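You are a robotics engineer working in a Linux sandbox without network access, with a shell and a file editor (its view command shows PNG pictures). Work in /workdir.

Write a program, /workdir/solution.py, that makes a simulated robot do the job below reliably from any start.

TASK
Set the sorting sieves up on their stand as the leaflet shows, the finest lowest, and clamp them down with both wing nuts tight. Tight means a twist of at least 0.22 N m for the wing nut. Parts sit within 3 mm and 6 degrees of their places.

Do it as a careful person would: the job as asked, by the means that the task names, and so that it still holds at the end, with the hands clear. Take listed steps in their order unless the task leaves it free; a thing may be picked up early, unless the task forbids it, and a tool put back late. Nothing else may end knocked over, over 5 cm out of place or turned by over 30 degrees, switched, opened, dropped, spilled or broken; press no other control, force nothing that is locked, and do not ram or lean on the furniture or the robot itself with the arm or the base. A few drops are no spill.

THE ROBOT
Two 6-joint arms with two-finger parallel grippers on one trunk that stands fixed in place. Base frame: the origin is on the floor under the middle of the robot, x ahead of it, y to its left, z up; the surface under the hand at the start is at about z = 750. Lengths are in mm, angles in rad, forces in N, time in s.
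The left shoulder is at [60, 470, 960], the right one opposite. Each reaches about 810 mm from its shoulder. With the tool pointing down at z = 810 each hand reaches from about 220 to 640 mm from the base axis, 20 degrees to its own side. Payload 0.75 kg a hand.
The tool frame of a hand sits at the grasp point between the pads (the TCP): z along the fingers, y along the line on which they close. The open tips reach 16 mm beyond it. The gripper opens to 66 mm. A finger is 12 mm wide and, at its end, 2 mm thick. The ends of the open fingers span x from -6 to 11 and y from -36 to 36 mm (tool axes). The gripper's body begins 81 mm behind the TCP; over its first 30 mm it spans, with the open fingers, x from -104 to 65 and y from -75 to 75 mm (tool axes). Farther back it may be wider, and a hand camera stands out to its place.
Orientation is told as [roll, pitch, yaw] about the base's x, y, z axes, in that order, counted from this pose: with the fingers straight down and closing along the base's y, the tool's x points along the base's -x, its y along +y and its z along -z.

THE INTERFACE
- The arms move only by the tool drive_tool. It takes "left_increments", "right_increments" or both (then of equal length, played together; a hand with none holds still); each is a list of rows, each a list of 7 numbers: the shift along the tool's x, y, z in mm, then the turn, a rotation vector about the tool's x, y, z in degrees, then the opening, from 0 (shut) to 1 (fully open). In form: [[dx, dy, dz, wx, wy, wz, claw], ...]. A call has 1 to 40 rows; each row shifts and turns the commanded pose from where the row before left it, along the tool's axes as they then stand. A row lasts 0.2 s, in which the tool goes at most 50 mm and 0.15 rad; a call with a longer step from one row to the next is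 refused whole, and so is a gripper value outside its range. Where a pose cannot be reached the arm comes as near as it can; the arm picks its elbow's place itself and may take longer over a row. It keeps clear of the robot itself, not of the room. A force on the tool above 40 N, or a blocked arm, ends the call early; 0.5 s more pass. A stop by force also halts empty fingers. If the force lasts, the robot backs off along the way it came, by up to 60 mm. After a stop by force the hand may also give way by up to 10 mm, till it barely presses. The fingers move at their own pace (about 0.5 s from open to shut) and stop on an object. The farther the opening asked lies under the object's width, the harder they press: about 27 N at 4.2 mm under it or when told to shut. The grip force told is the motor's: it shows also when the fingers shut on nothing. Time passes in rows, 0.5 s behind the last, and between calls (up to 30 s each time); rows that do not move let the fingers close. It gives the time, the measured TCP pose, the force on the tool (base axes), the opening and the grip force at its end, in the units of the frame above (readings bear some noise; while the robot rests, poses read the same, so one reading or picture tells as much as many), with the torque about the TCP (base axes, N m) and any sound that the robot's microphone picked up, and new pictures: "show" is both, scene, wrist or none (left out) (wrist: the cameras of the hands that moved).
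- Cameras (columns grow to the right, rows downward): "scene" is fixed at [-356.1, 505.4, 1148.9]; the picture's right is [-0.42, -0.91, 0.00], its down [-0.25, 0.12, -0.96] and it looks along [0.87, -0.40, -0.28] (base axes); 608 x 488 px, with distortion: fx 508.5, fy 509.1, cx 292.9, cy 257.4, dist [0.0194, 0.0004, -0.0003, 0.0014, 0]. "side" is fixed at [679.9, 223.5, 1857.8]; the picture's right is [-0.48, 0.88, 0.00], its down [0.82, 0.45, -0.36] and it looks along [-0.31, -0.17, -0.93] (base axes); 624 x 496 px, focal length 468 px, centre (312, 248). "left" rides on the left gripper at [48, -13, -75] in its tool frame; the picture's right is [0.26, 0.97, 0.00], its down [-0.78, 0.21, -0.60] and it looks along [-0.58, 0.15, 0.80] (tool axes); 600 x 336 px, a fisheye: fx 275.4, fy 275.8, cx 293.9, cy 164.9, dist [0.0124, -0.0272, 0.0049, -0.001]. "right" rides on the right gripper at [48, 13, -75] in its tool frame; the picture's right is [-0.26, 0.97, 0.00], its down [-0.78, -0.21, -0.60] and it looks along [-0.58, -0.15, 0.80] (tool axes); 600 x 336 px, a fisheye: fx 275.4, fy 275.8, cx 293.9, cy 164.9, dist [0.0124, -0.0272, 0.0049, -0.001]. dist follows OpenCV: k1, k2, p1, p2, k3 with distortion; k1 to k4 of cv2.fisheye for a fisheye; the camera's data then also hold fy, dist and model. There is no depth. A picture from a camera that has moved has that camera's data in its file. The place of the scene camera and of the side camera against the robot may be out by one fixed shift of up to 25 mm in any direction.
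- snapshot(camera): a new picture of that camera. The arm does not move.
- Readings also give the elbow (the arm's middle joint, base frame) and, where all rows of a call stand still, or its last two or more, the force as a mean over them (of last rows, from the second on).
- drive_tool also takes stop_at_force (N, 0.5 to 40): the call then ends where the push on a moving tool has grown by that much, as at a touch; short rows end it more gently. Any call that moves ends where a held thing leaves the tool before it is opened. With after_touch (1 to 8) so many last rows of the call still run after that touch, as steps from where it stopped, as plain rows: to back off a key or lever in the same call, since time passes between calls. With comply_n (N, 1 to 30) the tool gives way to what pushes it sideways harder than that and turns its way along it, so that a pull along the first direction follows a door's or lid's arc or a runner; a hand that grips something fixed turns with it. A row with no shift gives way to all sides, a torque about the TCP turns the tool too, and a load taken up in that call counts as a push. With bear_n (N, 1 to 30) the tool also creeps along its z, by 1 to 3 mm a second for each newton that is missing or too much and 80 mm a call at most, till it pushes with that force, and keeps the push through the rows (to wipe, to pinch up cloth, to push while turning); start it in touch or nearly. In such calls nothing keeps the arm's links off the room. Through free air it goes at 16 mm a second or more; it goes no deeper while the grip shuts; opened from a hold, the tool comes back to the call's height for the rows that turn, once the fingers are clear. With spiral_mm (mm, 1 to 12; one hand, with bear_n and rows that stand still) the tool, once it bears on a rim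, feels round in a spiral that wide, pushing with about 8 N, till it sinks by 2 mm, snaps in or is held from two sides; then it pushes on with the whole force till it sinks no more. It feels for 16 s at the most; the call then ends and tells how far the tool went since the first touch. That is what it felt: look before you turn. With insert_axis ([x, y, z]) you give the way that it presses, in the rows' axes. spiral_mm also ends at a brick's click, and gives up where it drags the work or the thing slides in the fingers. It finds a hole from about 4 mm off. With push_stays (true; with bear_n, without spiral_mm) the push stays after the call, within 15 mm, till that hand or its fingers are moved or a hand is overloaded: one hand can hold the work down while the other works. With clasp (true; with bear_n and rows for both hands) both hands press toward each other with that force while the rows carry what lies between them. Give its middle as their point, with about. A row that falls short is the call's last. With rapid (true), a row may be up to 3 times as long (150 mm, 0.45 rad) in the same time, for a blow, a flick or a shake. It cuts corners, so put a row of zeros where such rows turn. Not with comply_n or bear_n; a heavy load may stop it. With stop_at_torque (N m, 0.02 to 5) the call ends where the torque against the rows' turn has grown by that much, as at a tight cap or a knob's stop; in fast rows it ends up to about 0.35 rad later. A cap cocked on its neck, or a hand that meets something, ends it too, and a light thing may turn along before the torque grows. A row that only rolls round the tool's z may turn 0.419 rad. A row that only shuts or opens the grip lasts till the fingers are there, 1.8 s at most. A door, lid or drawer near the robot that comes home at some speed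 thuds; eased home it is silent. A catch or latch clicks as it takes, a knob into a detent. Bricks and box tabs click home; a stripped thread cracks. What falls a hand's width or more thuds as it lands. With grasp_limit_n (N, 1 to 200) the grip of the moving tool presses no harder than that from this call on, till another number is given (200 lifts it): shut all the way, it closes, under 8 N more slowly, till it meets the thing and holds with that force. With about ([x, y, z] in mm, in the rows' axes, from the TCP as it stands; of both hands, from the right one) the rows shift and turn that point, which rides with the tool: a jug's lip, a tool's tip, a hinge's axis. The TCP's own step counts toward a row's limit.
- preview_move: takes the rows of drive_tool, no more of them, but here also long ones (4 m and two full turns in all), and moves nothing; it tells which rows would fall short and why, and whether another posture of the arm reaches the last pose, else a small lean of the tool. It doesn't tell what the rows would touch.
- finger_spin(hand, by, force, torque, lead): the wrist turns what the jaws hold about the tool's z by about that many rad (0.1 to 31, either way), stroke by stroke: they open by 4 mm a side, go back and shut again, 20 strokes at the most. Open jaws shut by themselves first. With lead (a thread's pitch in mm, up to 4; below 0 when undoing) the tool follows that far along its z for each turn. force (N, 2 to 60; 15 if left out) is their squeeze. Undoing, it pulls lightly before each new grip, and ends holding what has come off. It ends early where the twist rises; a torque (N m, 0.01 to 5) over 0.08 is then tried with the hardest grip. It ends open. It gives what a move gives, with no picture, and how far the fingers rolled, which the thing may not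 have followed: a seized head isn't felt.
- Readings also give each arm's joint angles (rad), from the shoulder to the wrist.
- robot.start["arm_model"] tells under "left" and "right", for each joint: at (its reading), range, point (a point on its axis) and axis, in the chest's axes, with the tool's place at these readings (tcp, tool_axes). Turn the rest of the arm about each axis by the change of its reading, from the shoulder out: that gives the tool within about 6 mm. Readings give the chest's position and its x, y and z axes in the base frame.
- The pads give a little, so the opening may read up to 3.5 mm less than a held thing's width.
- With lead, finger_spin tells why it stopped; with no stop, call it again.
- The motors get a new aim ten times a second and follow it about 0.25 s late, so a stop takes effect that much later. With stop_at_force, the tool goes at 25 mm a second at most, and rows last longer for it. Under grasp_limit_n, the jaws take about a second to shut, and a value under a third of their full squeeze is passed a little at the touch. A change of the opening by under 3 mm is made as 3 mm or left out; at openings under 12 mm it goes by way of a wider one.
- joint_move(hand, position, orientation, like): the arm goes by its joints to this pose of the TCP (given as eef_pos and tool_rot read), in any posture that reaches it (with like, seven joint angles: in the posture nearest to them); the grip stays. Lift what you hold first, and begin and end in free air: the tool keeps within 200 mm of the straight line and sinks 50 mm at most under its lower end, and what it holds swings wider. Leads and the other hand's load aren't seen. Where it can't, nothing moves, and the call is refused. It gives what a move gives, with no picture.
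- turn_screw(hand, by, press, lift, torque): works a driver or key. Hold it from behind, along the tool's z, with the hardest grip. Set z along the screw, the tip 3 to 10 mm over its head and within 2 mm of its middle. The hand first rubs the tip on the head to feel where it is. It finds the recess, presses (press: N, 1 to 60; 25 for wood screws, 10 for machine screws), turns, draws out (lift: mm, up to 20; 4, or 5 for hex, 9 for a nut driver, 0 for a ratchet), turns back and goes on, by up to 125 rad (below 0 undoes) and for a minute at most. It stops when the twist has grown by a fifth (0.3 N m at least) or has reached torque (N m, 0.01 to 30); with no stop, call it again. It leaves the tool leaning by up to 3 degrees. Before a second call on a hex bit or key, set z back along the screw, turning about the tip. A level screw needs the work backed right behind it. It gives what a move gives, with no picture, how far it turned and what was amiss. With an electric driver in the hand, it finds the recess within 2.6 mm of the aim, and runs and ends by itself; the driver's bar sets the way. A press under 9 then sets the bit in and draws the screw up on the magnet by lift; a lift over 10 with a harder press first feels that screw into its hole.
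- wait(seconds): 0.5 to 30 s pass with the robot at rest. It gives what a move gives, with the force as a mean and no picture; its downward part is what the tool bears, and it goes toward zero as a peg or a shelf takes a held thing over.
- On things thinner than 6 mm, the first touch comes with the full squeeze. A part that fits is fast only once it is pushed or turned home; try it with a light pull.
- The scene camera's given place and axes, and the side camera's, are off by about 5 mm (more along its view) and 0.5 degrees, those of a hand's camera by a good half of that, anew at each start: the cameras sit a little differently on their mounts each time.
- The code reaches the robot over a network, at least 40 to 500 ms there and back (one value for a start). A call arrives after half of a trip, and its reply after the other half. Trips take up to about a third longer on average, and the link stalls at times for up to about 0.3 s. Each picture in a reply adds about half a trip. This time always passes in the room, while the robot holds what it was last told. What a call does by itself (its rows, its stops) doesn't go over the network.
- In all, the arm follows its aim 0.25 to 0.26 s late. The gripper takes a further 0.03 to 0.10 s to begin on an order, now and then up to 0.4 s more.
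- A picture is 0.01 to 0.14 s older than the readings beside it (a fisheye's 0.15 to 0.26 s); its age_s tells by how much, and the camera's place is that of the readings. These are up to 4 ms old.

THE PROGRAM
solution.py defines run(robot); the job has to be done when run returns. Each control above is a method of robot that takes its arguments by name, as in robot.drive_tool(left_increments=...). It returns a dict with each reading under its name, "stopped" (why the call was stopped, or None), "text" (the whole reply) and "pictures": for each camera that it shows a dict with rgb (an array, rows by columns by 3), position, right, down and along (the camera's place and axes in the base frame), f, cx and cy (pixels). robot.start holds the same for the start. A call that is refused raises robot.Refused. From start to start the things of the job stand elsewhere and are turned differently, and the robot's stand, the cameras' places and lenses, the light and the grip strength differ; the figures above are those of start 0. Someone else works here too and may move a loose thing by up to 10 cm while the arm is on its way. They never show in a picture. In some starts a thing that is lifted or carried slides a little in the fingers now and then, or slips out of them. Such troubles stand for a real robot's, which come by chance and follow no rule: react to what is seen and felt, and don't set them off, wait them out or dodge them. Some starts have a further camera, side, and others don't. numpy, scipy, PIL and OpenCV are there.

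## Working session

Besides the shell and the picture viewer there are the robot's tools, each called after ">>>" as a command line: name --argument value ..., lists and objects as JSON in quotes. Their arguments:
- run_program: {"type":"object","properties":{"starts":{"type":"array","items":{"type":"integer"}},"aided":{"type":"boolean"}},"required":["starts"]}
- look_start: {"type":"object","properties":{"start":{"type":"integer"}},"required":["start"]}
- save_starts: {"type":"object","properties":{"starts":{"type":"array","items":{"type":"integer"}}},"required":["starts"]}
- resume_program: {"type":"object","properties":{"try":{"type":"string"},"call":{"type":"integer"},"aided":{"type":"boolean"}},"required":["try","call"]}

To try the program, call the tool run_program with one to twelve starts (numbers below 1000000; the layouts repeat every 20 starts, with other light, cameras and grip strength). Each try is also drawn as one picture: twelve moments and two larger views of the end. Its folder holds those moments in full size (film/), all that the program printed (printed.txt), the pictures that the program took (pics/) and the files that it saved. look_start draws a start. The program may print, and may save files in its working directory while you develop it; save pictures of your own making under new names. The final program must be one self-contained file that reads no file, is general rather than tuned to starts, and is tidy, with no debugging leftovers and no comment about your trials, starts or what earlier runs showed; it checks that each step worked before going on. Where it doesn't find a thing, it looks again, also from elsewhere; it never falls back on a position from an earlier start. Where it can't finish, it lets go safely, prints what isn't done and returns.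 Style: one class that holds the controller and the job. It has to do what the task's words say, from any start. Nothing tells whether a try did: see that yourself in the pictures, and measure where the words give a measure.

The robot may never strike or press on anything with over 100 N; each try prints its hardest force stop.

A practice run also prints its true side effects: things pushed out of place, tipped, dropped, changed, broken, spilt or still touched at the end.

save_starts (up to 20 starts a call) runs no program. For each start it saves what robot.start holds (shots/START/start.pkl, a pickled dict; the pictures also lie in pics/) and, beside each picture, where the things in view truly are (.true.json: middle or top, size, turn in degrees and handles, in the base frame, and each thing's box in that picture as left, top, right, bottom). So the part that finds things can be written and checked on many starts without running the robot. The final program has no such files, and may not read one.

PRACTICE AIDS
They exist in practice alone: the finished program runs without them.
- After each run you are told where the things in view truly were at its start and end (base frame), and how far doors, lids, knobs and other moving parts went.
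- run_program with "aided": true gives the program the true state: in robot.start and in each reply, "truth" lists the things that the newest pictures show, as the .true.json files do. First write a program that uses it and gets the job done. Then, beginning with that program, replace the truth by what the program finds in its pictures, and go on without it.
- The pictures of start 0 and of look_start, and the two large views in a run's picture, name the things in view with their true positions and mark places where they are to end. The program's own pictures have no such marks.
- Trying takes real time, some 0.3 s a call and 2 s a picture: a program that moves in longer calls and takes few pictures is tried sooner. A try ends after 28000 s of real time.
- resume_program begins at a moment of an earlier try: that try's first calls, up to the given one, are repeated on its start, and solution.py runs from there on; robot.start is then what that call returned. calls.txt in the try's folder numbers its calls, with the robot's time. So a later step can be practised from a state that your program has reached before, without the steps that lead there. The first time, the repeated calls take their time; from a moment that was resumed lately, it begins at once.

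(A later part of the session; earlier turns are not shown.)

```bash
cd /workdir && ls -R src dev | head -50 && ls runs && wc -l src/*.py dev/*.py
```

```text
dev:
ba.py
ba2.py
ba3.py
base.py
cam.py
e1.py
e2.py
fit0.py
mont.py

src:
a_geom.py
b_solids.py
c_models.py
d_vision.py
002_start0
003_start13
003_start19
003_start8
  158 src/a_geom.py
   86 src/b_solids.py
   52 src/c_models.py
  215 src/d_vision.py
   49 dev/ba.py
   49 dev/ba2.py
   49 dev/ba3.py
   91 dev/base.py
   31 dev/cam.py
   35 dev/e1.py
   39 dev/e2.py
   88 dev/fit0.py
   17 dev/mont.py
  959 total
```

```bash
cd /workdir && cat src/a_geom.py src/b_solids.py src/c_models.py
```

```text
"""Stack the sorting sieves on their stand and clamp them with the yoke and both wing nuts.

The arms' readings are too coarse for this work, so the hand cameras guide it. Solid models of
the things are fitted to the edges in the pictures; the same fits keep each arm calibrated.
One hand works while the other one watches. Lengths are in mm and angles in rad.
"""
import itertools
import math
from types import SimpleNamespace as Record

import cv2
import numpy as np
from scipy.linalg import block_diag
from scipy.ndimage import gaussian_filter1d
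from scipy.spatial import ConvexHull
from scipy.spatial.transform import Rotation

DEG = math.pi / 180
X, Y, Z = np.eye(3)
HANDS = ('left', 'right')
SIDE = {'left': 1, 'right': -1}
OTHER = {'left': 'right', 'right': 'left'}


# ---------------------------------------------------------------- poses

def unit(v):
    return v / (np.linalg.norm(v, axis=-1, keepdims=True) + 1e-12)


def norm(v):
    return float(np.linalg.norm(v))


def wrap(angle, period=2 * math.pi):
    return (angle + period / 2) % period - period / 2


def heading(v):
    return math.atan2(v[1], v[0])


def compass(angle):
    return np.array([math.cos(angle), math.sin(angle), 0.0])


def turn(vector):
    return cv2.Rodrigues(np.asarray(vector, float))[0]


def turn_vector(R):
    return Rotation.from_matrix(R).as_rotvec()


def turn_between(a, b):
    axis = np.cross(a, b)
    return turn(unit(axis) * math.atan2(norm(axis), np.dot(a, b)))


def pose(R=np.eye(3), p=(0, 0, 0)):
    T = np.eye(4)
    T[:3, :3], T[:3, 3] = R, p
    return T


def inverse(T):
    return pose(T[:3, :3].T, -T[:3, :3].T @ T[:3, 3])


def carry(T, points):
    return np.asarray(points, float) @ T[:3, :3].T + T[:3, 3]


def shifted(T, shift):
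    return pose(T[:3, :3], T[:3, 3] + shift)


def nudged(T, twist):
    """T shifted by twist[:3] and turned about its own origin by twist[3:] (base axes)."""
    return pose(turn(twist[3:]) @ T[:3, :3], T[:3, 3] + twist[:3])


def gap(A, B):
    """The twist that nudges A onto B."""
    return np.r_[B[:3, 3] - A[:3, 3], turn_vector(B[:3, :3] @ A[:3, :3].T)]


def lever(offset):
    """Maps a body's twist about one point to its twist about a point that far from there."""
    A = np.eye(6)
    A[:3, 3:] = np.cross(np.eye(3), offset).T
    return A


def spread(shift, tilt, R=np.eye(3)):
    """Covariance of a twist with these standard deviations along and about the axes R."""
    B = block_diag(R * np.asarray(shift, float), R * np.asarray(tilt, float))
    return B @ B.T


def hand_axes(yaw, lean=0.0, toward=None):
    """Tool axes: fingers down, turned by yaw, their tips then swung by lean toward a heading."""
    toward = yaw if toward is None else toward
    return turn(lean * np.cross(compass(toward), Z)) @ turn(yaw * Z) @ np.diag([-1.0, 1.0, -1.0])


# ---------------------------------------------------------------- the arms

UPPER_ARM, UPPER_ARM_CRANK, FOREARM, WRIST_TO_TCP = 305.85, 0.196, 300.0, 199.75
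SHOULDER = {hand: np.array([60.0, 470.0 * SIDE[hand], 960.0]) for hand in HANDS}
JOINT_SIGN = {'left': np.array([-1, 1, 1, -1, 1, -1]), 'right': np.ones(6)}
JOINT_LOW = np.array([-2.0, -1.2, 0.42, -1.9, 0.28, -2.95])
JOINT_HIGH = np.array([2.0, 1.19, 2.9, 1.9, 2.1, 2.95])
FULL_OPENING = 66.0


def chain(hand, q):
    """The tool's pose, and a point on each joint's axis with that axis."""
    waist = turn(q[0] * Z)
    elbow = SHOULDER[hand] + waist @ turn((q[1] + UPPER_ARM_CRANK) * Y) @ (UPPER_ARM * Z)
    fore = waist @ turn((q[1] + q[2] - math.pi / 2) * Y)
    wrist = elbow + FOREARM * fore[:, 0]
    bent = fore @ turn(q[3] * X) @ turn(q[4] * Y)
    R = bent @ turn(q[5] * X) @ turn(math.pi / 2 * Y)
    points = np.array([SHOULDER[hand], SHOULDER[hand], elbow, wrist, wrist, wrist])
    axes = np.array([Z, waist[:, 1], waist[:, 1], fore[:, 0], bent[:, 1], bent[:, 0]])
    return pose(R, wrist + WRIST_TO_TCP * R[:, 2]), points, axes


def tool_pose(hand, q):
    return chain(hand, q)[0]


def jacobian(hand, q, at):
    """The twist of a frame at this point of the hand for each joint's turn."""
    _, points, axes = chain(hand, q)
    return np.vstack([np.cross(axes, at - points).T, axes.T])


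def joints_at(hand, T):
    """The joint angles, elbow up, that come nearest to the tool pose T."""
    d = T[:3, 3] - WRIST_TO_TCP * T[:3, 2] - SHOULDER[hand]
    cosine = min(1.0, max(-1.0, (d @ d - UPPER_ARM ** 2 - FOREARM ** 2) / (2 * UPPER_ARM * FOREARM)))
    bend = math.acos(cosine)
    lean = (math.atan2(math.hypot(d[0], d[1]), d[2])
            - math.atan2(FOREARM * math.sin(bend), UPPER_ARM + FOREARM * cosine))
    fore = turn(heading(d) * Z) @ turn((lean + bend - math.pi / 2) * Y)
    M = fore.T @ T[:3, :3] @ turn(-math.pi / 2 * Y)
    return np.array([heading(d), lean - UPPER_ARM_CRANK, bend + UPPER_ARM_CRANK,
                     math.atan2(M[1, 0], -M[2, 0]), math.acos(min(1.0, max(-1.0, M[0, 0]))),
                     math.atan2(M[0, 1], M[0, 2])])


def joint_room(q):
    """How far the nearest joint is from the end of its working range."""
    return float(np.minimum(q - JOINT_LOW, JOINT_HIGH - q).min())


# ---------------------------------------------------------------- solids

def stroke(a, b, pitch):
    """Points about pitch apart between a and b."""
    n = max(1, round(norm(b - a) / pitch))
    return a + np.outer((np.arange(n) + 0.5) / n, b - a)


def solid(corners, planes, edges, paint, radius=None, ends=None, hollow=False):
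    """A convex piece. Each row of its edges holds a point, the edge's way and both faces' normals."""
    middle = corners.mean(0)
    return Record(corners=corners, planes=np.array(planes), edges=np.array(edges), paint=paint,
                  middle=middle, size=np.linalg.norm(corners - middle, axis=1).max(),
                  radius=radius, ends=ends, hollow=hollow)


def hull(corners, paint=None, pitch=4.0):
    corners = np.array(corners, float)
    mesh = ConvexHull(corners)
    edges = []
    for i, neighbours in enumerate(mesh.neighbors):
        for j in neighbours[neighbours > i]:
            first, second = mesh.equations[[i, j], :3]
            if first @ second < 0.999:
                a, b = corners[np.intersect1d(mesh.simplices[i], mesh.simplices[j])]
                edges += [(p, unit(b - a), first, second) for p in stroke(a, b, pitch)]
    return solid(corners, np.unique(mesh.equations.round(5), axis=0), edges, paint)


def box(xs, ys, zs, paint=None, pitch=4.0):
    return hull(list(itertools.product(xs, ys, zs)), paint, pitch)


def drum(radius, low, high, paint=None, y=0.0, count=48, hollow=False):
    """An upright cylinder; a hollow one is a hole in another piece."""
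    ring = np.array([compass(a) for a in np.arange(count) * 2 * math.pi / count])
    ends = np.array([[0, y, low], [0, y, high]], float)
    out = -1 if hollow else 1
    edges = [(end + radius * r, np.cross(Z, r), out * r, up)
             for end, up in zip(ends, (-Z, Z)) for r in ring]
    facets = np.array([compass(a) for a in np.arange(32) * math.pi / 16])
    planes = [(*r, -0.995 * radius - r[1] * y) for r in facets] + [(0, 0, -1, low), (0, 0, 1, -high)]
    return solid(np.vstack([end + radius * facets for end in ends]), planes, edges, paint, radius, ends, hollow)


def edges_seen(piece, eye):
    """Points on the piece's edges that face the eye, the way out across each, and if it is outline."""
    points, way, first, second = piece.edges.transpose(1, 0, 2)
    sight = unit(eye - points)
    front = np.stack([(first * sight).sum(1), (second * sight).sum(1)]) > 0
    out = unit(np.cross(way, sight))
    out *= np.sign((out * (first + second)).sum(1) + 1e-9)[:, None]
    keep, outline = front.any(0), ~front.all(0)
    if piece.hollow:
        share = (piece.ends[1, 2] - points[:, 2]) / np.maximum(sight[:, 2], 1e-3)
        keep &= np.linalg.norm(points + share[:, None] * sight - piece.ends[1], axis=1) < piece.radius + 0.01
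    points, out, outline = points[keep], out[keep], outline[keep]
    if piece.radius and not piece.hollow and norm((eye - piece.ends[0])[:2]) > piece.radius * 1.02:
        to_eye = eye - piece.ends[0]
        half = math.acos(piece.radius / norm(to_eye[:2]))
        axis = stroke(*piece.ends, min(4.0, norm(piece.ends[1] - piece.ends[0]) / 5))
        for side in (compass(heading(to_eye) + half), compass(heading(to_eye) - half)):
            points = np.vstack([points, axis + piece.radius * side])
            out = np.vstack([out, np.tile(side, (len(axis), 1))])
            outline = np.r_[outline, np.ones(len(axis), bool)]
    return points, out, outline


def hides(piece, T, eye, points, grown=0.0):
    """Which points the piece, at T and grown by so much, hides from the eye."""
    back = inverse(T)
    start = piece.planes[:, :3] @ carry(back, eye) + piece.planes[:, 3] - grown
    end = carry(back, points) @ piece.planes[:, :3].T + piece.planes[:, 3] - grown
    crossing = start / np.where(np.abs(start - end) < 1e-9, 1e-9, start - end)
    enter = np.where(start > 0, np.where(end < 0, crossing, 2.0), 0.0).max(1)
    leave = np.where((start <= 0) & (end > 0), crossing, 1.0).min(1)
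    return enter < leave


def distance_to(pieces, T, points):
    """A lower bound of the distance from the nearest of the points to the solid at T."""
    local = carry(inverse(T), points)
    return min(float((local @ p.planes[:, :3].T + p.planes[:, 3]).max(1).min())
               for p in pieces if not p.hollow)


# ---------------------------------------------------------------- the kit and the hands

TABLE_TOP, BOARD_TOP = 750.0, 759.0
BOARD_HALF = np.array([114.8, 320.0])
STAND_ON_BOARD = np.array([50.0, 0.0, 0.0])
PLATE_HEIGHT, ROD_OFFSET, ROD_HEIGHT = 11.0, 58.0, 158.0
SIEVE_RADIUS, SIEVE_WALL, SIEVE_HEIGHT, SIEVE_FOOT = 38.0, 2.5, 34.0, 6.0
LID_HEIGHT, KNOB_RADIUS, KNOB_TOP = 10.0, 8.0, 30.0
YOKE_HALF, YOKE_HEIGHT = np.array([15.9, 71.9]), 10.0
HUB_RADIUS, HUB_HEIGHT, WING_HALF = 7.2, 10.0, 1.5
WING = [(6.5, 2.5), (11.5, 3.2), (17.3, 11.5), (17.4, 16.0), (15.0, 18.5), (11.5, 18.5), (6.5, 9.5)]

BOARD = [box((-BOARD_HALF[0], BOARD_HALF[0]), (-BOARD_HALF[1], BOARD_HALF[1]), (-0.9, -0.7), 'wood', 8)]
STAND = [box((-49.9, 49.9), (-79.6, 79.6), (0, PLATE_HEIGHT), 'slate', 4),
         drum(39.6, PLATE_HEIGHT, 17.0, 'steel'), drum(36.0, PLATE_HEIGHT, 17.0, 'steel', hollow=True),
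         *(drum(2.95, PLATE_HEIGHT, ROD_HEIGHT - 1.5, 'steel', side * ROD_OFFSET, 8) for side in (-1, 1))]
LID = [drum(SIEVE_RADIUS, 7.0, LID_HEIGHT, 'white', count=72),
       drum(KNOB_RADIUS, LID_HEIGHT, KNOB_TOP, 'white', count=16)]
YOKE = [box((-YOKE_HALF[0], YOKE_HALF[0]), (-YOKE_HALF[1], YOKE_HALF[1]), (0, YOKE_HEIGHT), 'red', 3),
        drum(10.1, 0, YOKE_HEIGHT, 'steel', 0, 24, True),
        *(drum(3.7, 0, YOKE_HEIGHT, 'steel', side * ROD_OFFSET, 12, True) for side in (-1, 1))]
NUT = [drum(HUB_RADIUS, 0, HUB_HEIGHT, 'steel', count=32),
       *(hull([(side * r, y, z) for r, z in WING for y in (-WING_HALF, WING_HALF)], 'steel', 1.3)
         for side in (-1, 1))]


def sieve(paint):
    return [drum(SIEVE_RADIUS, SIEVE_FOOT, SIEVE_HEIGHT, paint, count=72)]


def finger(side):
    """One finger of the shut hand as three pieces, the tip first."""
    sections = [(16, -1, 8.84, 0, 2), (-37, -20, 19.2, 5.1, 25.1), (-44, -24, 25, 6, 28),
                (-55, -24, 26, 7, 28), (-61, -18, 19, 7, 29), (-82, -18, 21, 7, 29)]
    corners = [[(x, side * y, z) for x in (x0, x1) for y in (y0, y1)] for z, x0, x1, y0, y1 in sections]
    return [hull(np.vstack(corners[a:b]), 'steel', pitch) for a, b, pitch in ((0, 2, 1.5), (1, 5, 9), (4, 6, 9))]


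FINGERS = {side: finger(side) for side in (-1, 1)}
FINGERTIP = np.array([3.9, 0.0, 16.0])
PALM = {hand: [hull([(x, y, z) for z in (-108, -81) for side in (-1, 1)
                     for x, y in ((-33, side * 25), (37, side * 25), (-20, side * 75), (24, side * 75))], pitch=10),
               box((30, 66), (-13 * SIDE[hand] - 14, -13 * SIDE[hand] + 14), (-100, -70), pitch=10),
               box((-106, -52), (-24, 24), (-152, -104), pitch=10),
               box((-60, 32), (-32, 32), (-225, -108), pitch=10)] for hand in HANDS}


def hand_solids(hand, T, opening):
    """The hand as (pieces, pose) pairs: both fingers, then the palm."""
    return [(FINGERS[side], T @ pose(p=side * opening / 2 * Y)) for side in (-1, 1)] + [(PALM[hand], T)]
```

```bash
cd /workdir && cat src/d_vision.py dev/base.py dev/cam.py dev/mont.py
```

```text
# ---------------------------------------------------------------- pictures

# Each paint as seen beside the board's wood: a stretch in the plane of log(red / green) and
# log(blue / green), its width, and the range of log brightness.
PAINTS = {
    'wood': ((0.04, -0.12), (-0.09, 0.09), 0.07, (-0.7, 0.7)),
    'slate': ((-0.2, 0.2), (-0.36, 0.37), 0.08, (-1.8, 0.25)),
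    'grey': ((-0.14, 0.12), (-0.31, 0.31), 0.07, (-0.7, 1.5)),
    'white': ((-0.13, 0.11), (-0.26, 0.26), 0.07, (-0.3, 1.5)),
    'green': ((-0.5, -0.12), (-1.7, -0.3), 0.17, (-2.0, 1.0)),
    'yellow': ((-0.1, -0.38), (0.15, -1.9), 0.14, (-2.0, 1.0)),
    'blue': ((-0.45, 0.58), (-1.4, 1.05), 0.13, (-2.0, 1.0)),
    'red': ((0.35, 0.17), (1.3, 0.0), 0.16, (-2.0, 1.0)),
}
STRONG_PAINTS = ('wood', 'green', 'yellow', 'blue', 'red')
EDGE_GAMMA = 1.6


def tint(rgb, wood):
    """Two chroma values and the brightness of colours, all as logarithms relative to the wood."""
    rel = np.log(rgb + 10.0) - np.log(wood + 10.0)
    return np.stack([rel[..., 0] - rel[..., 1], rel[..., 2] - rel[..., 1]], -1), rel.mean(-1)


def looks_like(paint, rgb, wood):
    a, b, width, (dark, bright) = (np.array(v) for v in PAINTS[paint])
    chroma, light = tint(rgb, wood)
    along = np.clip((chroma - a) @ (b - a) / ((b - a) @ (b - a)), 0, 1)
    off = np.linalg.norm(chroma - a - along[..., None] * (b - a), axis=-1) / width
    return np.exp(-0.5 * (off ** 2 + ((light - np.clip(light, dark, bright)) / 0.15) ** 2))


def lens_angle(view, angle):
    return angle * np.polyval([*view.dist[::-1], 1.0], np.minimum(angle, 1.4) ** 2)


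def project(view, points):
    local = (points - view.T[:3, 3]) @ view.T[:3, :3]
    off_axis = np.hypot(local[..., 0], local[..., 1]) + 1e-9
    scale = lens_angle(view, np.arctan2(off_axis, local[..., 2])) / off_axis
    return local[..., :2] * scale[..., None] * view.focal + view.centre


def in_frame(view, pixels, border=4):
    rows, columns = view.rgb.shape[:2]
    return ((pixels > border).all(-1) & (pixels < [columns - 1 - border, rows - 1 - border]).all(-1)
            & (np.linalg.norm(pixels - view.centre, axis=-1) < columns / 2 - 4 - border))


def sample(view, pixels):
    pixels = pixels.astype(np.float32)
    return cv2.remap(view.rgb, pixels[..., 0], pixels[..., 1], cv2.INTER_LINEAR,
                     borderMode=cv2.BORDER_REPLICATE)


def in_sight(view, points, things):
    """Which points lie in the picture, hidden neither by a hand nor by one of the things."""
    eye = view.T[:3, 3]
    seen = in_frame(view, project(view, points))
    rays = unit(points - eye)
    for pieces, T, grown in view.hands + [(t.pieces, t.T, -0.3) for t in things]:
        for piece in pieces:
            if not piece.hollow:
                miss = np.linalg.norm(np.cross(rays, carry(T, piece.middle) - eye), axis=1)
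                near = seen & (miss < piece.size + 2 * abs(grown))
                if near.any():
                    seen[near] = ~hides(piece, T, eye, points[near], grown)
    return seen


def expected_edges(view, thing, things):
    """The thing's edge points in sight, where they fall and how they shift across the edge."""
    eye = view.T[:3, 3]
    parts = [edges_seen(piece, carry(inverse(thing.T), eye)) for piece in thing.pieces]
    paint = np.concatenate([[piece.paint] * len(part[0]) for piece, part in zip(thing.pieces, parts)])
    points, out, outline = (np.concatenate(column) for column in zip(*parts))
    points, out = carry(thing.T, points), out @ thing.T[:3, :3].T
    seen = in_sight(view, points, things)
    points, out = points[seen], out[seen]
    pixels = project(view, points)
    flow = np.stack([project(view, points + 0.01 * axis) - pixels for axis in (X, Y, Z)], 2) / 0.01
    along = unit(np.einsum('nij,nj->ni', flow, np.cross(out, points - eye)))
    across = along[:, ::-1] * [1, -1]
    across *= np.sign((np.einsum('nij,nj->ni', flow, out) * across).sum(1))[:, None]
    return Record(view=view, thing=thing, points=points, pixels=pixels, along=along, across=across,
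                  slope=np.einsum('ni,nij->nj', across, flow), outline=outline[seen], paint=paint[seen])


def scan(edges, reach):
    """Rate each pixel within reach across the expected edges as the true edge."""
    edges.steps = np.arange(-reach, reach + 1)
    lines = edges.pixels[:, None] + edges.across[:, None] * np.arange(-reach - 2, reach + 3)[:, None]
    colours = sum(sample(edges.view, lines + side * edges.along[:, None]) for side in (-1, 0, 1)) / 3

    def contrast(values):
        change = (values[:, 3:-1] - values[:, 1:-3]) / 2
        grey = change.mean(2, keepdims=True)
        return np.sqrt(grey[..., 0] ** 2 + 3 * ((change - grey) ** 2).sum(2))

    strength = contrast(colours)
    edges.sharp = contrast((colours / 255) ** EDGE_GAMMA)
    edges.rating = strength ** 2 / (strength ** 2 + 30) * (0.6 + 0.4 * strength / (strength + 25))
    for paint in set(edges.paint) & set(PAINTS):
        rows = edges.paint == paint
        like = looks_like(paint, colours[rows], edges.view.wood)
        edges.rating[rows] *= 0.1 + 0.9 * like[:, :-4]
        if paint in STRONG_PAINTS:
            edges.rating[rows] *= np.where(edges.outline[rows, None], 1 - 0.7 * like[:, 4:], 0.1 + 0.9 * like[:, 4:])
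    return edges


def nearest_edge(edges, sigma):
    """For each scanned point, the offset of the likeliest edge and the trust in it."""
    sharp, rows = edges.sharp, np.arange(len(edges.points))
    peaks = (sharp[:, 1:-1] >= sharp[:, :-2]) & (sharp[:, 1:-1] > sharp[:, 2:])
    score = peaks * edges.rating[:, 1:-1] * np.exp(-0.5 * (edges.steps[1:-1] / sigma) ** 2)
    best = score.argmax(1) + 1
    before, at, after = (sharp[rows, best + k] for k in (-1, 0, 1))
    offset = edges.steps[best] + np.clip(0.5 * (before - after) / (before - 2 * at + after - 1e-9), -0.5, 0.5)
    return offset, edges.rating[rows, best] * (score.max(1) > 0)


def edge_jacobian(edges, movers):
    """How far each edge point moves across its edge with the twists of the movers (views, things)."""
    J = np.zeros((len(edges.points), 6 * len(movers)))
    for k, mover in enumerate(movers):
        if mover is edges.view or mover is edges.thing:
            moment = np.cross(edges.points - mover.T[:3, 3], edges.slope)
            J[:, 6 * k:6 * k + 6] = np.c_[edges.slope, moment] * (1 if mover is edges.thing else -1)
    return J


def all_edges(pairs, things):
    found = (expected_edges(view, thing, things) for view, thing in pairs)
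    return [edges for edges in found if len(edges.points)]


def search_pose(mover, cov, pairs, things):
    """Move one view or thing, by a narrowing random search, to where outlines match best."""
    rng, start, weight = np.random.default_rng(1), mover.T, np.linalg.inv(cov)
    for share in (1.0, 0.25):
        found = all_edges(pairs, things)
        if not found:
            return
        outline = np.concatenate([e.outline & ((e.paint != 'steel') | (e.thing is mover)) for e in found])
        J = np.vstack([edge_jacobian(e, [mover]) for e in found])[outline]
        if len(J) < 12:
            return
        mean, scatter = np.zeros(6), cov * (1.5 * share) ** 2
        blur = float(np.median(np.sqrt((J @ scatter * J).sum(1))))
        reach = int(np.clip(3 * blur, 6, 50))
        rating = np.vstack([scan(e, reach).rating for e in found])[outline]
        rating[:, [0, -1]] = 0
        for _ in range(8):
            if blur < 0.9:
                break
            width = max(1.0, 0.4 * blur)
            soft = np.tanh(gaussian_filter1d(rating, width, axis=1, mode='constant') * width)
            tries = rng.multivariate_normal(mean, scatter, 500, check_valid='ignore')
            hits = np.clip(np.rint(tries @ J.T).astype(int) + reach, 0, 2 * reach)
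            total = tries + gap(start, mover.T)
            score = soft[np.arange(len(J)), hits].sum(1) - 0.7 * (total @ weight * total).sum(1)
            best = tries[np.argsort(-score)[:40]]
            mean, scatter = best.mean(0), 1.2 * np.cov(best.T)
            blur = float(np.median(np.sqrt((J @ scatter * J).sum(1))))
        mover.T = nudged(mover.T, mean)


def refine_poses(movers, priors, cov, pairs, things, sigmas=(2.5, 1.6, 1.1, 0.8, 0.8)):
    """Fit the movers together to the nearest edges; gives their covariance afterwards."""
    weight = information = np.linalg.inv(cov)
    for sigma in sigmas:
        found = [scan(e, 8) for e in all_edges(pairs, things)]
        if not found:
            break
        offset, trust = (np.concatenate(c) for c in zip(*(nearest_edge(e, 1.5 * sigma) for e in found)))
        trust = trust * np.concatenate([np.where(e.outline, 1.0, 0.35) for e in found])
        J = np.vstack([edge_jacobian(e, movers) for e in found])
        away = np.concatenate([gap(prior, mover.T) for prior, mover in zip(priors, movers)])
        step = np.zeros(len(away))
        for _ in range(4):
            w = trust / (1 + ((offset - J @ step) / sigma) ** 2) ** 2
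            information = J.T @ (J * w[:, None]) + weight
            step = np.linalg.solve(information, J.T @ (w * offset) - weight @ away)
        for mover, twist in zip(movers, step.reshape(-1, 6)):
            mover.T = nudged(mover.T, twist)
    return np.linalg.inv(information)


def agreement(views, thing, things):
    """The share of the thing's outline that the pictures confirm, and how many points were in sight."""
    confirmed = count = 0
    for edges in all_edges([(view, thing) for view in views], things):
        offset, trust = nearest_edge(scan(edges, 4), 1.2)
        confirmed += (np.minimum(2 * trust, 1) * np.exp(-(offset / 1.5) ** 4))[edges.outline].sum()
        count += int(edges.outline.sum())
    return confirmed / max(count, 10), count


def ground_grid(T, xs, ys, height):
    """Points over a grid in the level frame T, at this height."""
    grid = carry(T, np.stack([*np.meshgrid(xs, ys, indexing='ij'), np.zeros((len(xs), len(ys)))], -1))
    grid[..., 2] = height
    return grid


def overhead(view, grid, things):
    """The picture laid out on the grid, and where it shows the grid."""
    coarse = grid[::3, ::3]
    seen = in_sight(view, coarse.reshape(-1, 3), things).reshape(coarse.shape[:2])
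    seen = cv2.erode(seen.astype(np.uint8), np.ones((2, 2), np.uint8), anchor=(0, 0))
    seen = seen.repeat(3, 0).repeat(3, 1)[:grid.shape[0], :grid.shape[1]]
    return sample(view, project(view, grid)), seen > 0


import math, pickle, time
import numpy as np
import cv2
from scipy.spatial.transform import Rotation as Rot
np.set_printoptions(precision=2, suppress=True, linewidth=160)
R0 = np.diag([-1.0, 1.0, -1.0])
def rv(v): return Rot.from_rotvec(np.asarray(v, float)).as_matrix()
def logr(R): return Rot.from_matrix(R).as_rotvec()
def pose(R, p):
    T = np.eye(4); T[:3, :3] = R; T[:3, 3] = p; return T
def inv(T): return pose(T[:3, :3].T, -T[:3, :3].T @ T[:3, 3])
def toolR(yaw=0, tilt=0, heading=None):
    """yaw, tilt, heading in degrees: fingers lean by tilt toward heading"""
    if heading is None: heading = yaw
    h = math.radians(heading)
    return rv(math.radians(tilt) * np.array([math.sin(h), -math.cos(h), 0])) @ rv([0, 0, math.radians(yaw)]) @ R0
class Kin:
    def __init__(s, m, chest):
        s.at = np.array(m['at']); s.rng = np.array(m['range']); s.pt = np.array(m['point']) + chest; s.ax = np.array(m['axis'])
        s.T0 = pose(Rot.from_matrix(np.array(m['tool_axes']).T).as_matrix(), np.array(m['tcp']) + chest)
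    def fk(s, q):
        T = np.eye(4)
        for i in (0, 1, 3, 4, 5, 6):
            R = rv(s.ax[i] / np.linalg.norm(s.ax[i]) * (q[i] - s.at[i]))
            T = T @ pose(R, s.pt[i] - R @ s.pt[i])
        return T @ s.T0
class Dev:
    def __init__(s, robot):
        s.r = robot; s.last = robot.start; s.log = []
        s.cmd = {h: s.meas(h) for h in ('left', 'right')}
        s.claw = {h: 1.0 for h in ('left', 'right')}
    def meas(s, h):
        return pose(Rot.from_euler('xyz', s.last[h + '_tool_rot']).as_matrix() @ R0, s.last[h + '_eef_pos'])
    def rows(s, h, T, step=25, turn=0.1, claw=None):
        A = s.cmd[h]; w = logr(A[:3, :3].T @ T[:3, :3]); d = T[:3, 3] - A[:3, 3]
        n = max(1, int(math.ceil(max(np.linalg.norm(d) / step, np.linalg.norm(w) / turn))))
        if claw is not None: s.claw[h] = claw
        out = []
        for i in range(n):
            R = A[:3, :3] @ rv(w * i / n)
            out.append([float(x) for x in (*(R.T @ d / n), *np.degrees(w / n), s.claw[h])])
        s.cmd[h] = T.copy()
        return out
    def drive(s, h, rows, **kw):
        for i in range(0, len(rows), 40):
            s.last = s.r.drive_tool(**{h + '_increments': rows[i:i + 40]}, **kw)
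            if s.last['stopped']: print('STOP', s.last['stopped']); break
        s.tell(h)
        return s.last
    def tell(s, h):
        M = s.meas(h); C = s.cmd[h]
        print(f"t={s.last['t']:.1f}", h, 'pos', M[:3, 3], 'err', M[:3, 3] - C[:3, 3], np.degrees(logr(M[:3, :3] @ C[:3, :3].T)), 'F', s.last[h + '_ft_force'], 'M', s.last[h + '_moment'], 'w', s.last[h + '_grip_width'], s.last[h + '_grasp_force'], 'q', s.last[h + '_joint angles'])
    def go(s, h, p, R, step=25, turn=0.1, claw=None, **kw):
        return s.drive(h, s.rows(h, pose(R, p), step, turn, claw), **kw)
    def snap(s, cam, tag=''):
        r = s.r.snapshot(camera=cam)
        s.log.append(dict(tag=tag, cam=cam, pic=r['pictures'][cam], truth=r.get('truth'), read={k: v for k, v in s.last.items() if k not in ('pictures', 'truth', 'text')}, cmd={k: v.copy() for k, v in s.cmd.items()}))
        return r
    def save(s):
        pickle.dump(s.log, open('log.pkl', 'wb'))
def Rx(a): c,s=math.cos(a),math.sin(a); return np.array([[1,0,0],[0,c,-s],[0,s,c]])
def Ry(a): c,s=math.cos(a),math.sin(a); return np.array([[c,0,s],[0,1,0],[-s,0,c]])
def Rz(a): c,s=math.cos(a),math.sin(a); return np.array([[c,-s,0],[s,c,0],[0,0,1]])
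class Arm:
    """canonical joints: waist, shoulder, elbow, forearm roll, wrist pitch, roll"""
    L1=305.85; A1=0.1960; L2=300.0; L3=199.75
    def __init__(s,h):
        s.h=h; s.sg=np.array([-1,1,1,-1,1,-1.]) if h=='left' else np.ones(6); s.sh=np.array([60,470 if h=='left' else -470,960.])
    def q(s,read): return np.array(read[s.h+'_joint angles'])[[0,1,3,4,5,6]]*s.sg
    def chain(s,q):
        A=Rz(q[0]); e=s.sh+A@Ry(q[1]+s.A1)@[0,0,s.L1]; B=A@Ry(q[1]+q[2]-math.pi/2); w=e+B[:,0]*s.L2
        C=B@Rx(q[3]); D=C@Ry(q[4]); R=D@Rx(q[5])@Ry(math.pi/2)
        return pose(R,w+R[:,2]*s.L3), np.array([s.sh,s.sh,e,w,w,w]), np.array([A[:,2],A[:,1],A[:,1],B[:,0],C[:,1],D[:,0]])
    def fk(s,q): return s.chain(q)[0]
    def ik(s,T):
        d=T[:3,3]-T[:3,2]*s.L3-s.sh; D=np.linalg.norm(d)
        if D>s.L1+s.L2-1: return None
        q0=math.atan2(d[1],d[0]); bend=math.acos((D*D-s.L1**2-s.L2**2)/(2*s.L1*s.L2))
        up=math.atan2(math.hypot(d[0],d[1]),d[2])-math.atan2(s.L2*math.sin(bend),s.L1+s.L2*math.cos(bend))
        q1=up-s.A1; q2=bend+s.A1
        M=(Rz(q0)@Ry(q1+q2-math.pi/2)).T@T[:3,:3]@Ry(-math.pi/2)
        return np.array([q0,q1,q2,math.atan2(M[1,0],-M[2,0]),math.acos(np.clip(M[0,0],-1,1)),math.atan2(M[0,1],M[0,2])])
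ARM={h:Arm(h) for h in ('left','right')}
def jrows(d,h,qs,claw=None,step=35,turn=0.13):
    a=ARM[h]; rows=[]
    for q1 in qs:
        q0=a.ik(d.cmd[h]); Ts=[a.fk(q0+(q1-q0)*t) for t in np.linspace(0,1,11)]
        n=int(math.ceil(10*max(max(np.linalg.norm(A[:3,3]-B[:3,3])/step,np.linalg.norm(logr(A[:3,:3].T@B[:3,:3]))/turn) for A,B in zip(Ts,Ts[1:]))+1e-9))
        for t in np.arange(1,n+1)/n: rows+=d.rows(h,a.fk(q0+(q1-q0)*t),49,0.149,claw)
    return rows
def still(d,h,n): return [[0,0,0,0,0,0,d.claw[h]]]*n
import sys; sys.path.insert(0,'/workdir/dev')
from base import *
from mont import mont
class Cam:
    def __init__(s, pic):
        s.rgb=pic['rgb']; s.f=np.array([pic['f'],pic.get('fy',pic['f'])]); s.c=np.array([pic['cx'],pic['cy']]); s.k=np.array(pic.get('dist',[0]*5),float); s.fish=pic.get('model')=='fisheye'
        s.T=pose(Rot.from_matrix(np.array([pic['right'],pic['down'],pic['along']]).T).as_matrix(),pic['position'])
    def proj(s,P,T=None):
        T=s.T if T is None else T
        Q=(np.asarray(P,float)-T[:3,3])@T[:3,:3]
        if s.fish:
            r=np.hypot(Q[...,0],Q[...,1])+1e-9; t=np.arctan2(r,Q[...,2]); t2=np.minimum(t,1.4)**2
            d=t*(1+t2*(s.k[0]+t2*(s.k[1]+t2*(s.k[2]+t2*s.k[3]))))
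            return Q[...,:2]*(d/r)[...,None]*s.f+s.c
        x=Q[...,:2]/Q[...,2:]; r2=(x**2).sum(-1,keepdims=True)
        return x*(1+s.k[0]*r2+s.k[1]*r2*r2)*s.f+s.c
    def ray(s,uv):
        x=(np.asarray(uv,float)-s.c)/s.f; d=np.linalg.norm(x,axis=-1)+1e-9; t=d.copy()
        for _ in range(8):
            t2=t*t; t=d/(1+t2*(s.k[0]+t2*(s.k[1]+t2*(s.k[2]+t2*s.k[3]))))
        return np.concatenate([x*(np.sin(t)/d)[...,None],np.cos(t)[...,None]],-1)
def circle(c,r,n=60):
    a=np.linspace(0,2*np.pi,n,endpoint=False); return np.array(c)+np.stack([r*np.cos(a),r*np.sin(a),0*a],1)
def seg(a,b,n=20): return np.linspace(a,b,n)
def rect(c,w,h,n=20):
    c=np.array(c,float); P=[c+[sx*w/2,sy*h/2,0] for sx,sy in ((-1,-1),(1,-1),(1,1),(-1,1))]
    return np.vstack([seg(P[i],P[(i+1)%4],n) for i in range(4)])
def draw(im,uv,col,s=1):
    for u,v in uv:
        if 0<=u<2000 and 0<=v<2000: cv2.circle(im,(int(round(((u+.5)*s-.5)*16)),int(round(((v+.5)*s-.5)*16))),16,col,-1,cv2.LINE_AA,4)
def big(rgb,s): return cv2.resize(np.ascontiguousarray(rgb[:,:,::-1]),None,fx=s,fy=s,interpolation=cv2.INTER_CUBIC)
import sys, pickle, cv2, numpy as np
def mont(ims, cols, out, scale=1.0):
    ims=[cv2.resize(i,None,fx=scale,fy=scale,interpolation=cv2.INTER_CUBIC if scale>1 else cv2.INTER_AREA) for i in ims]
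    h=max(i.shape[0] for i in ims); w=max(i.shape[1] for i in ims)
    rows=(len(ims)+cols-1)//cols
    M=np.zeros((rows*h,cols*w,3),np.uint8)
    for k,i in enumerate(ims): M[k//cols*h:k//cols*h+i.shape[0],k%cols*w:k%cols*w+i.shape[1]]=i
    cv2.imwrite(out,M)
if __name__=='__main__':
    log=pickle.load(open(sys.argv[1]+'/log.pkl','rb'))
    idx=eval(sys.argv[2]); cols=int(sys.argv[3]); sc=float(sys.argv[4])
    ims=[]
    for i in idx:
        if i>=len(log): continue
        im=np.ascontiguousarray(log[i]['pic']['rgb'][:,:,::-1])
        cv2.putText(im,f"{i} {log[i]['tag']}",(5,15),0,0.5,(0,255,255),1); ims.append(im)
    mont(ims,cols,'/workdir/tmp/m.png',sc)
```

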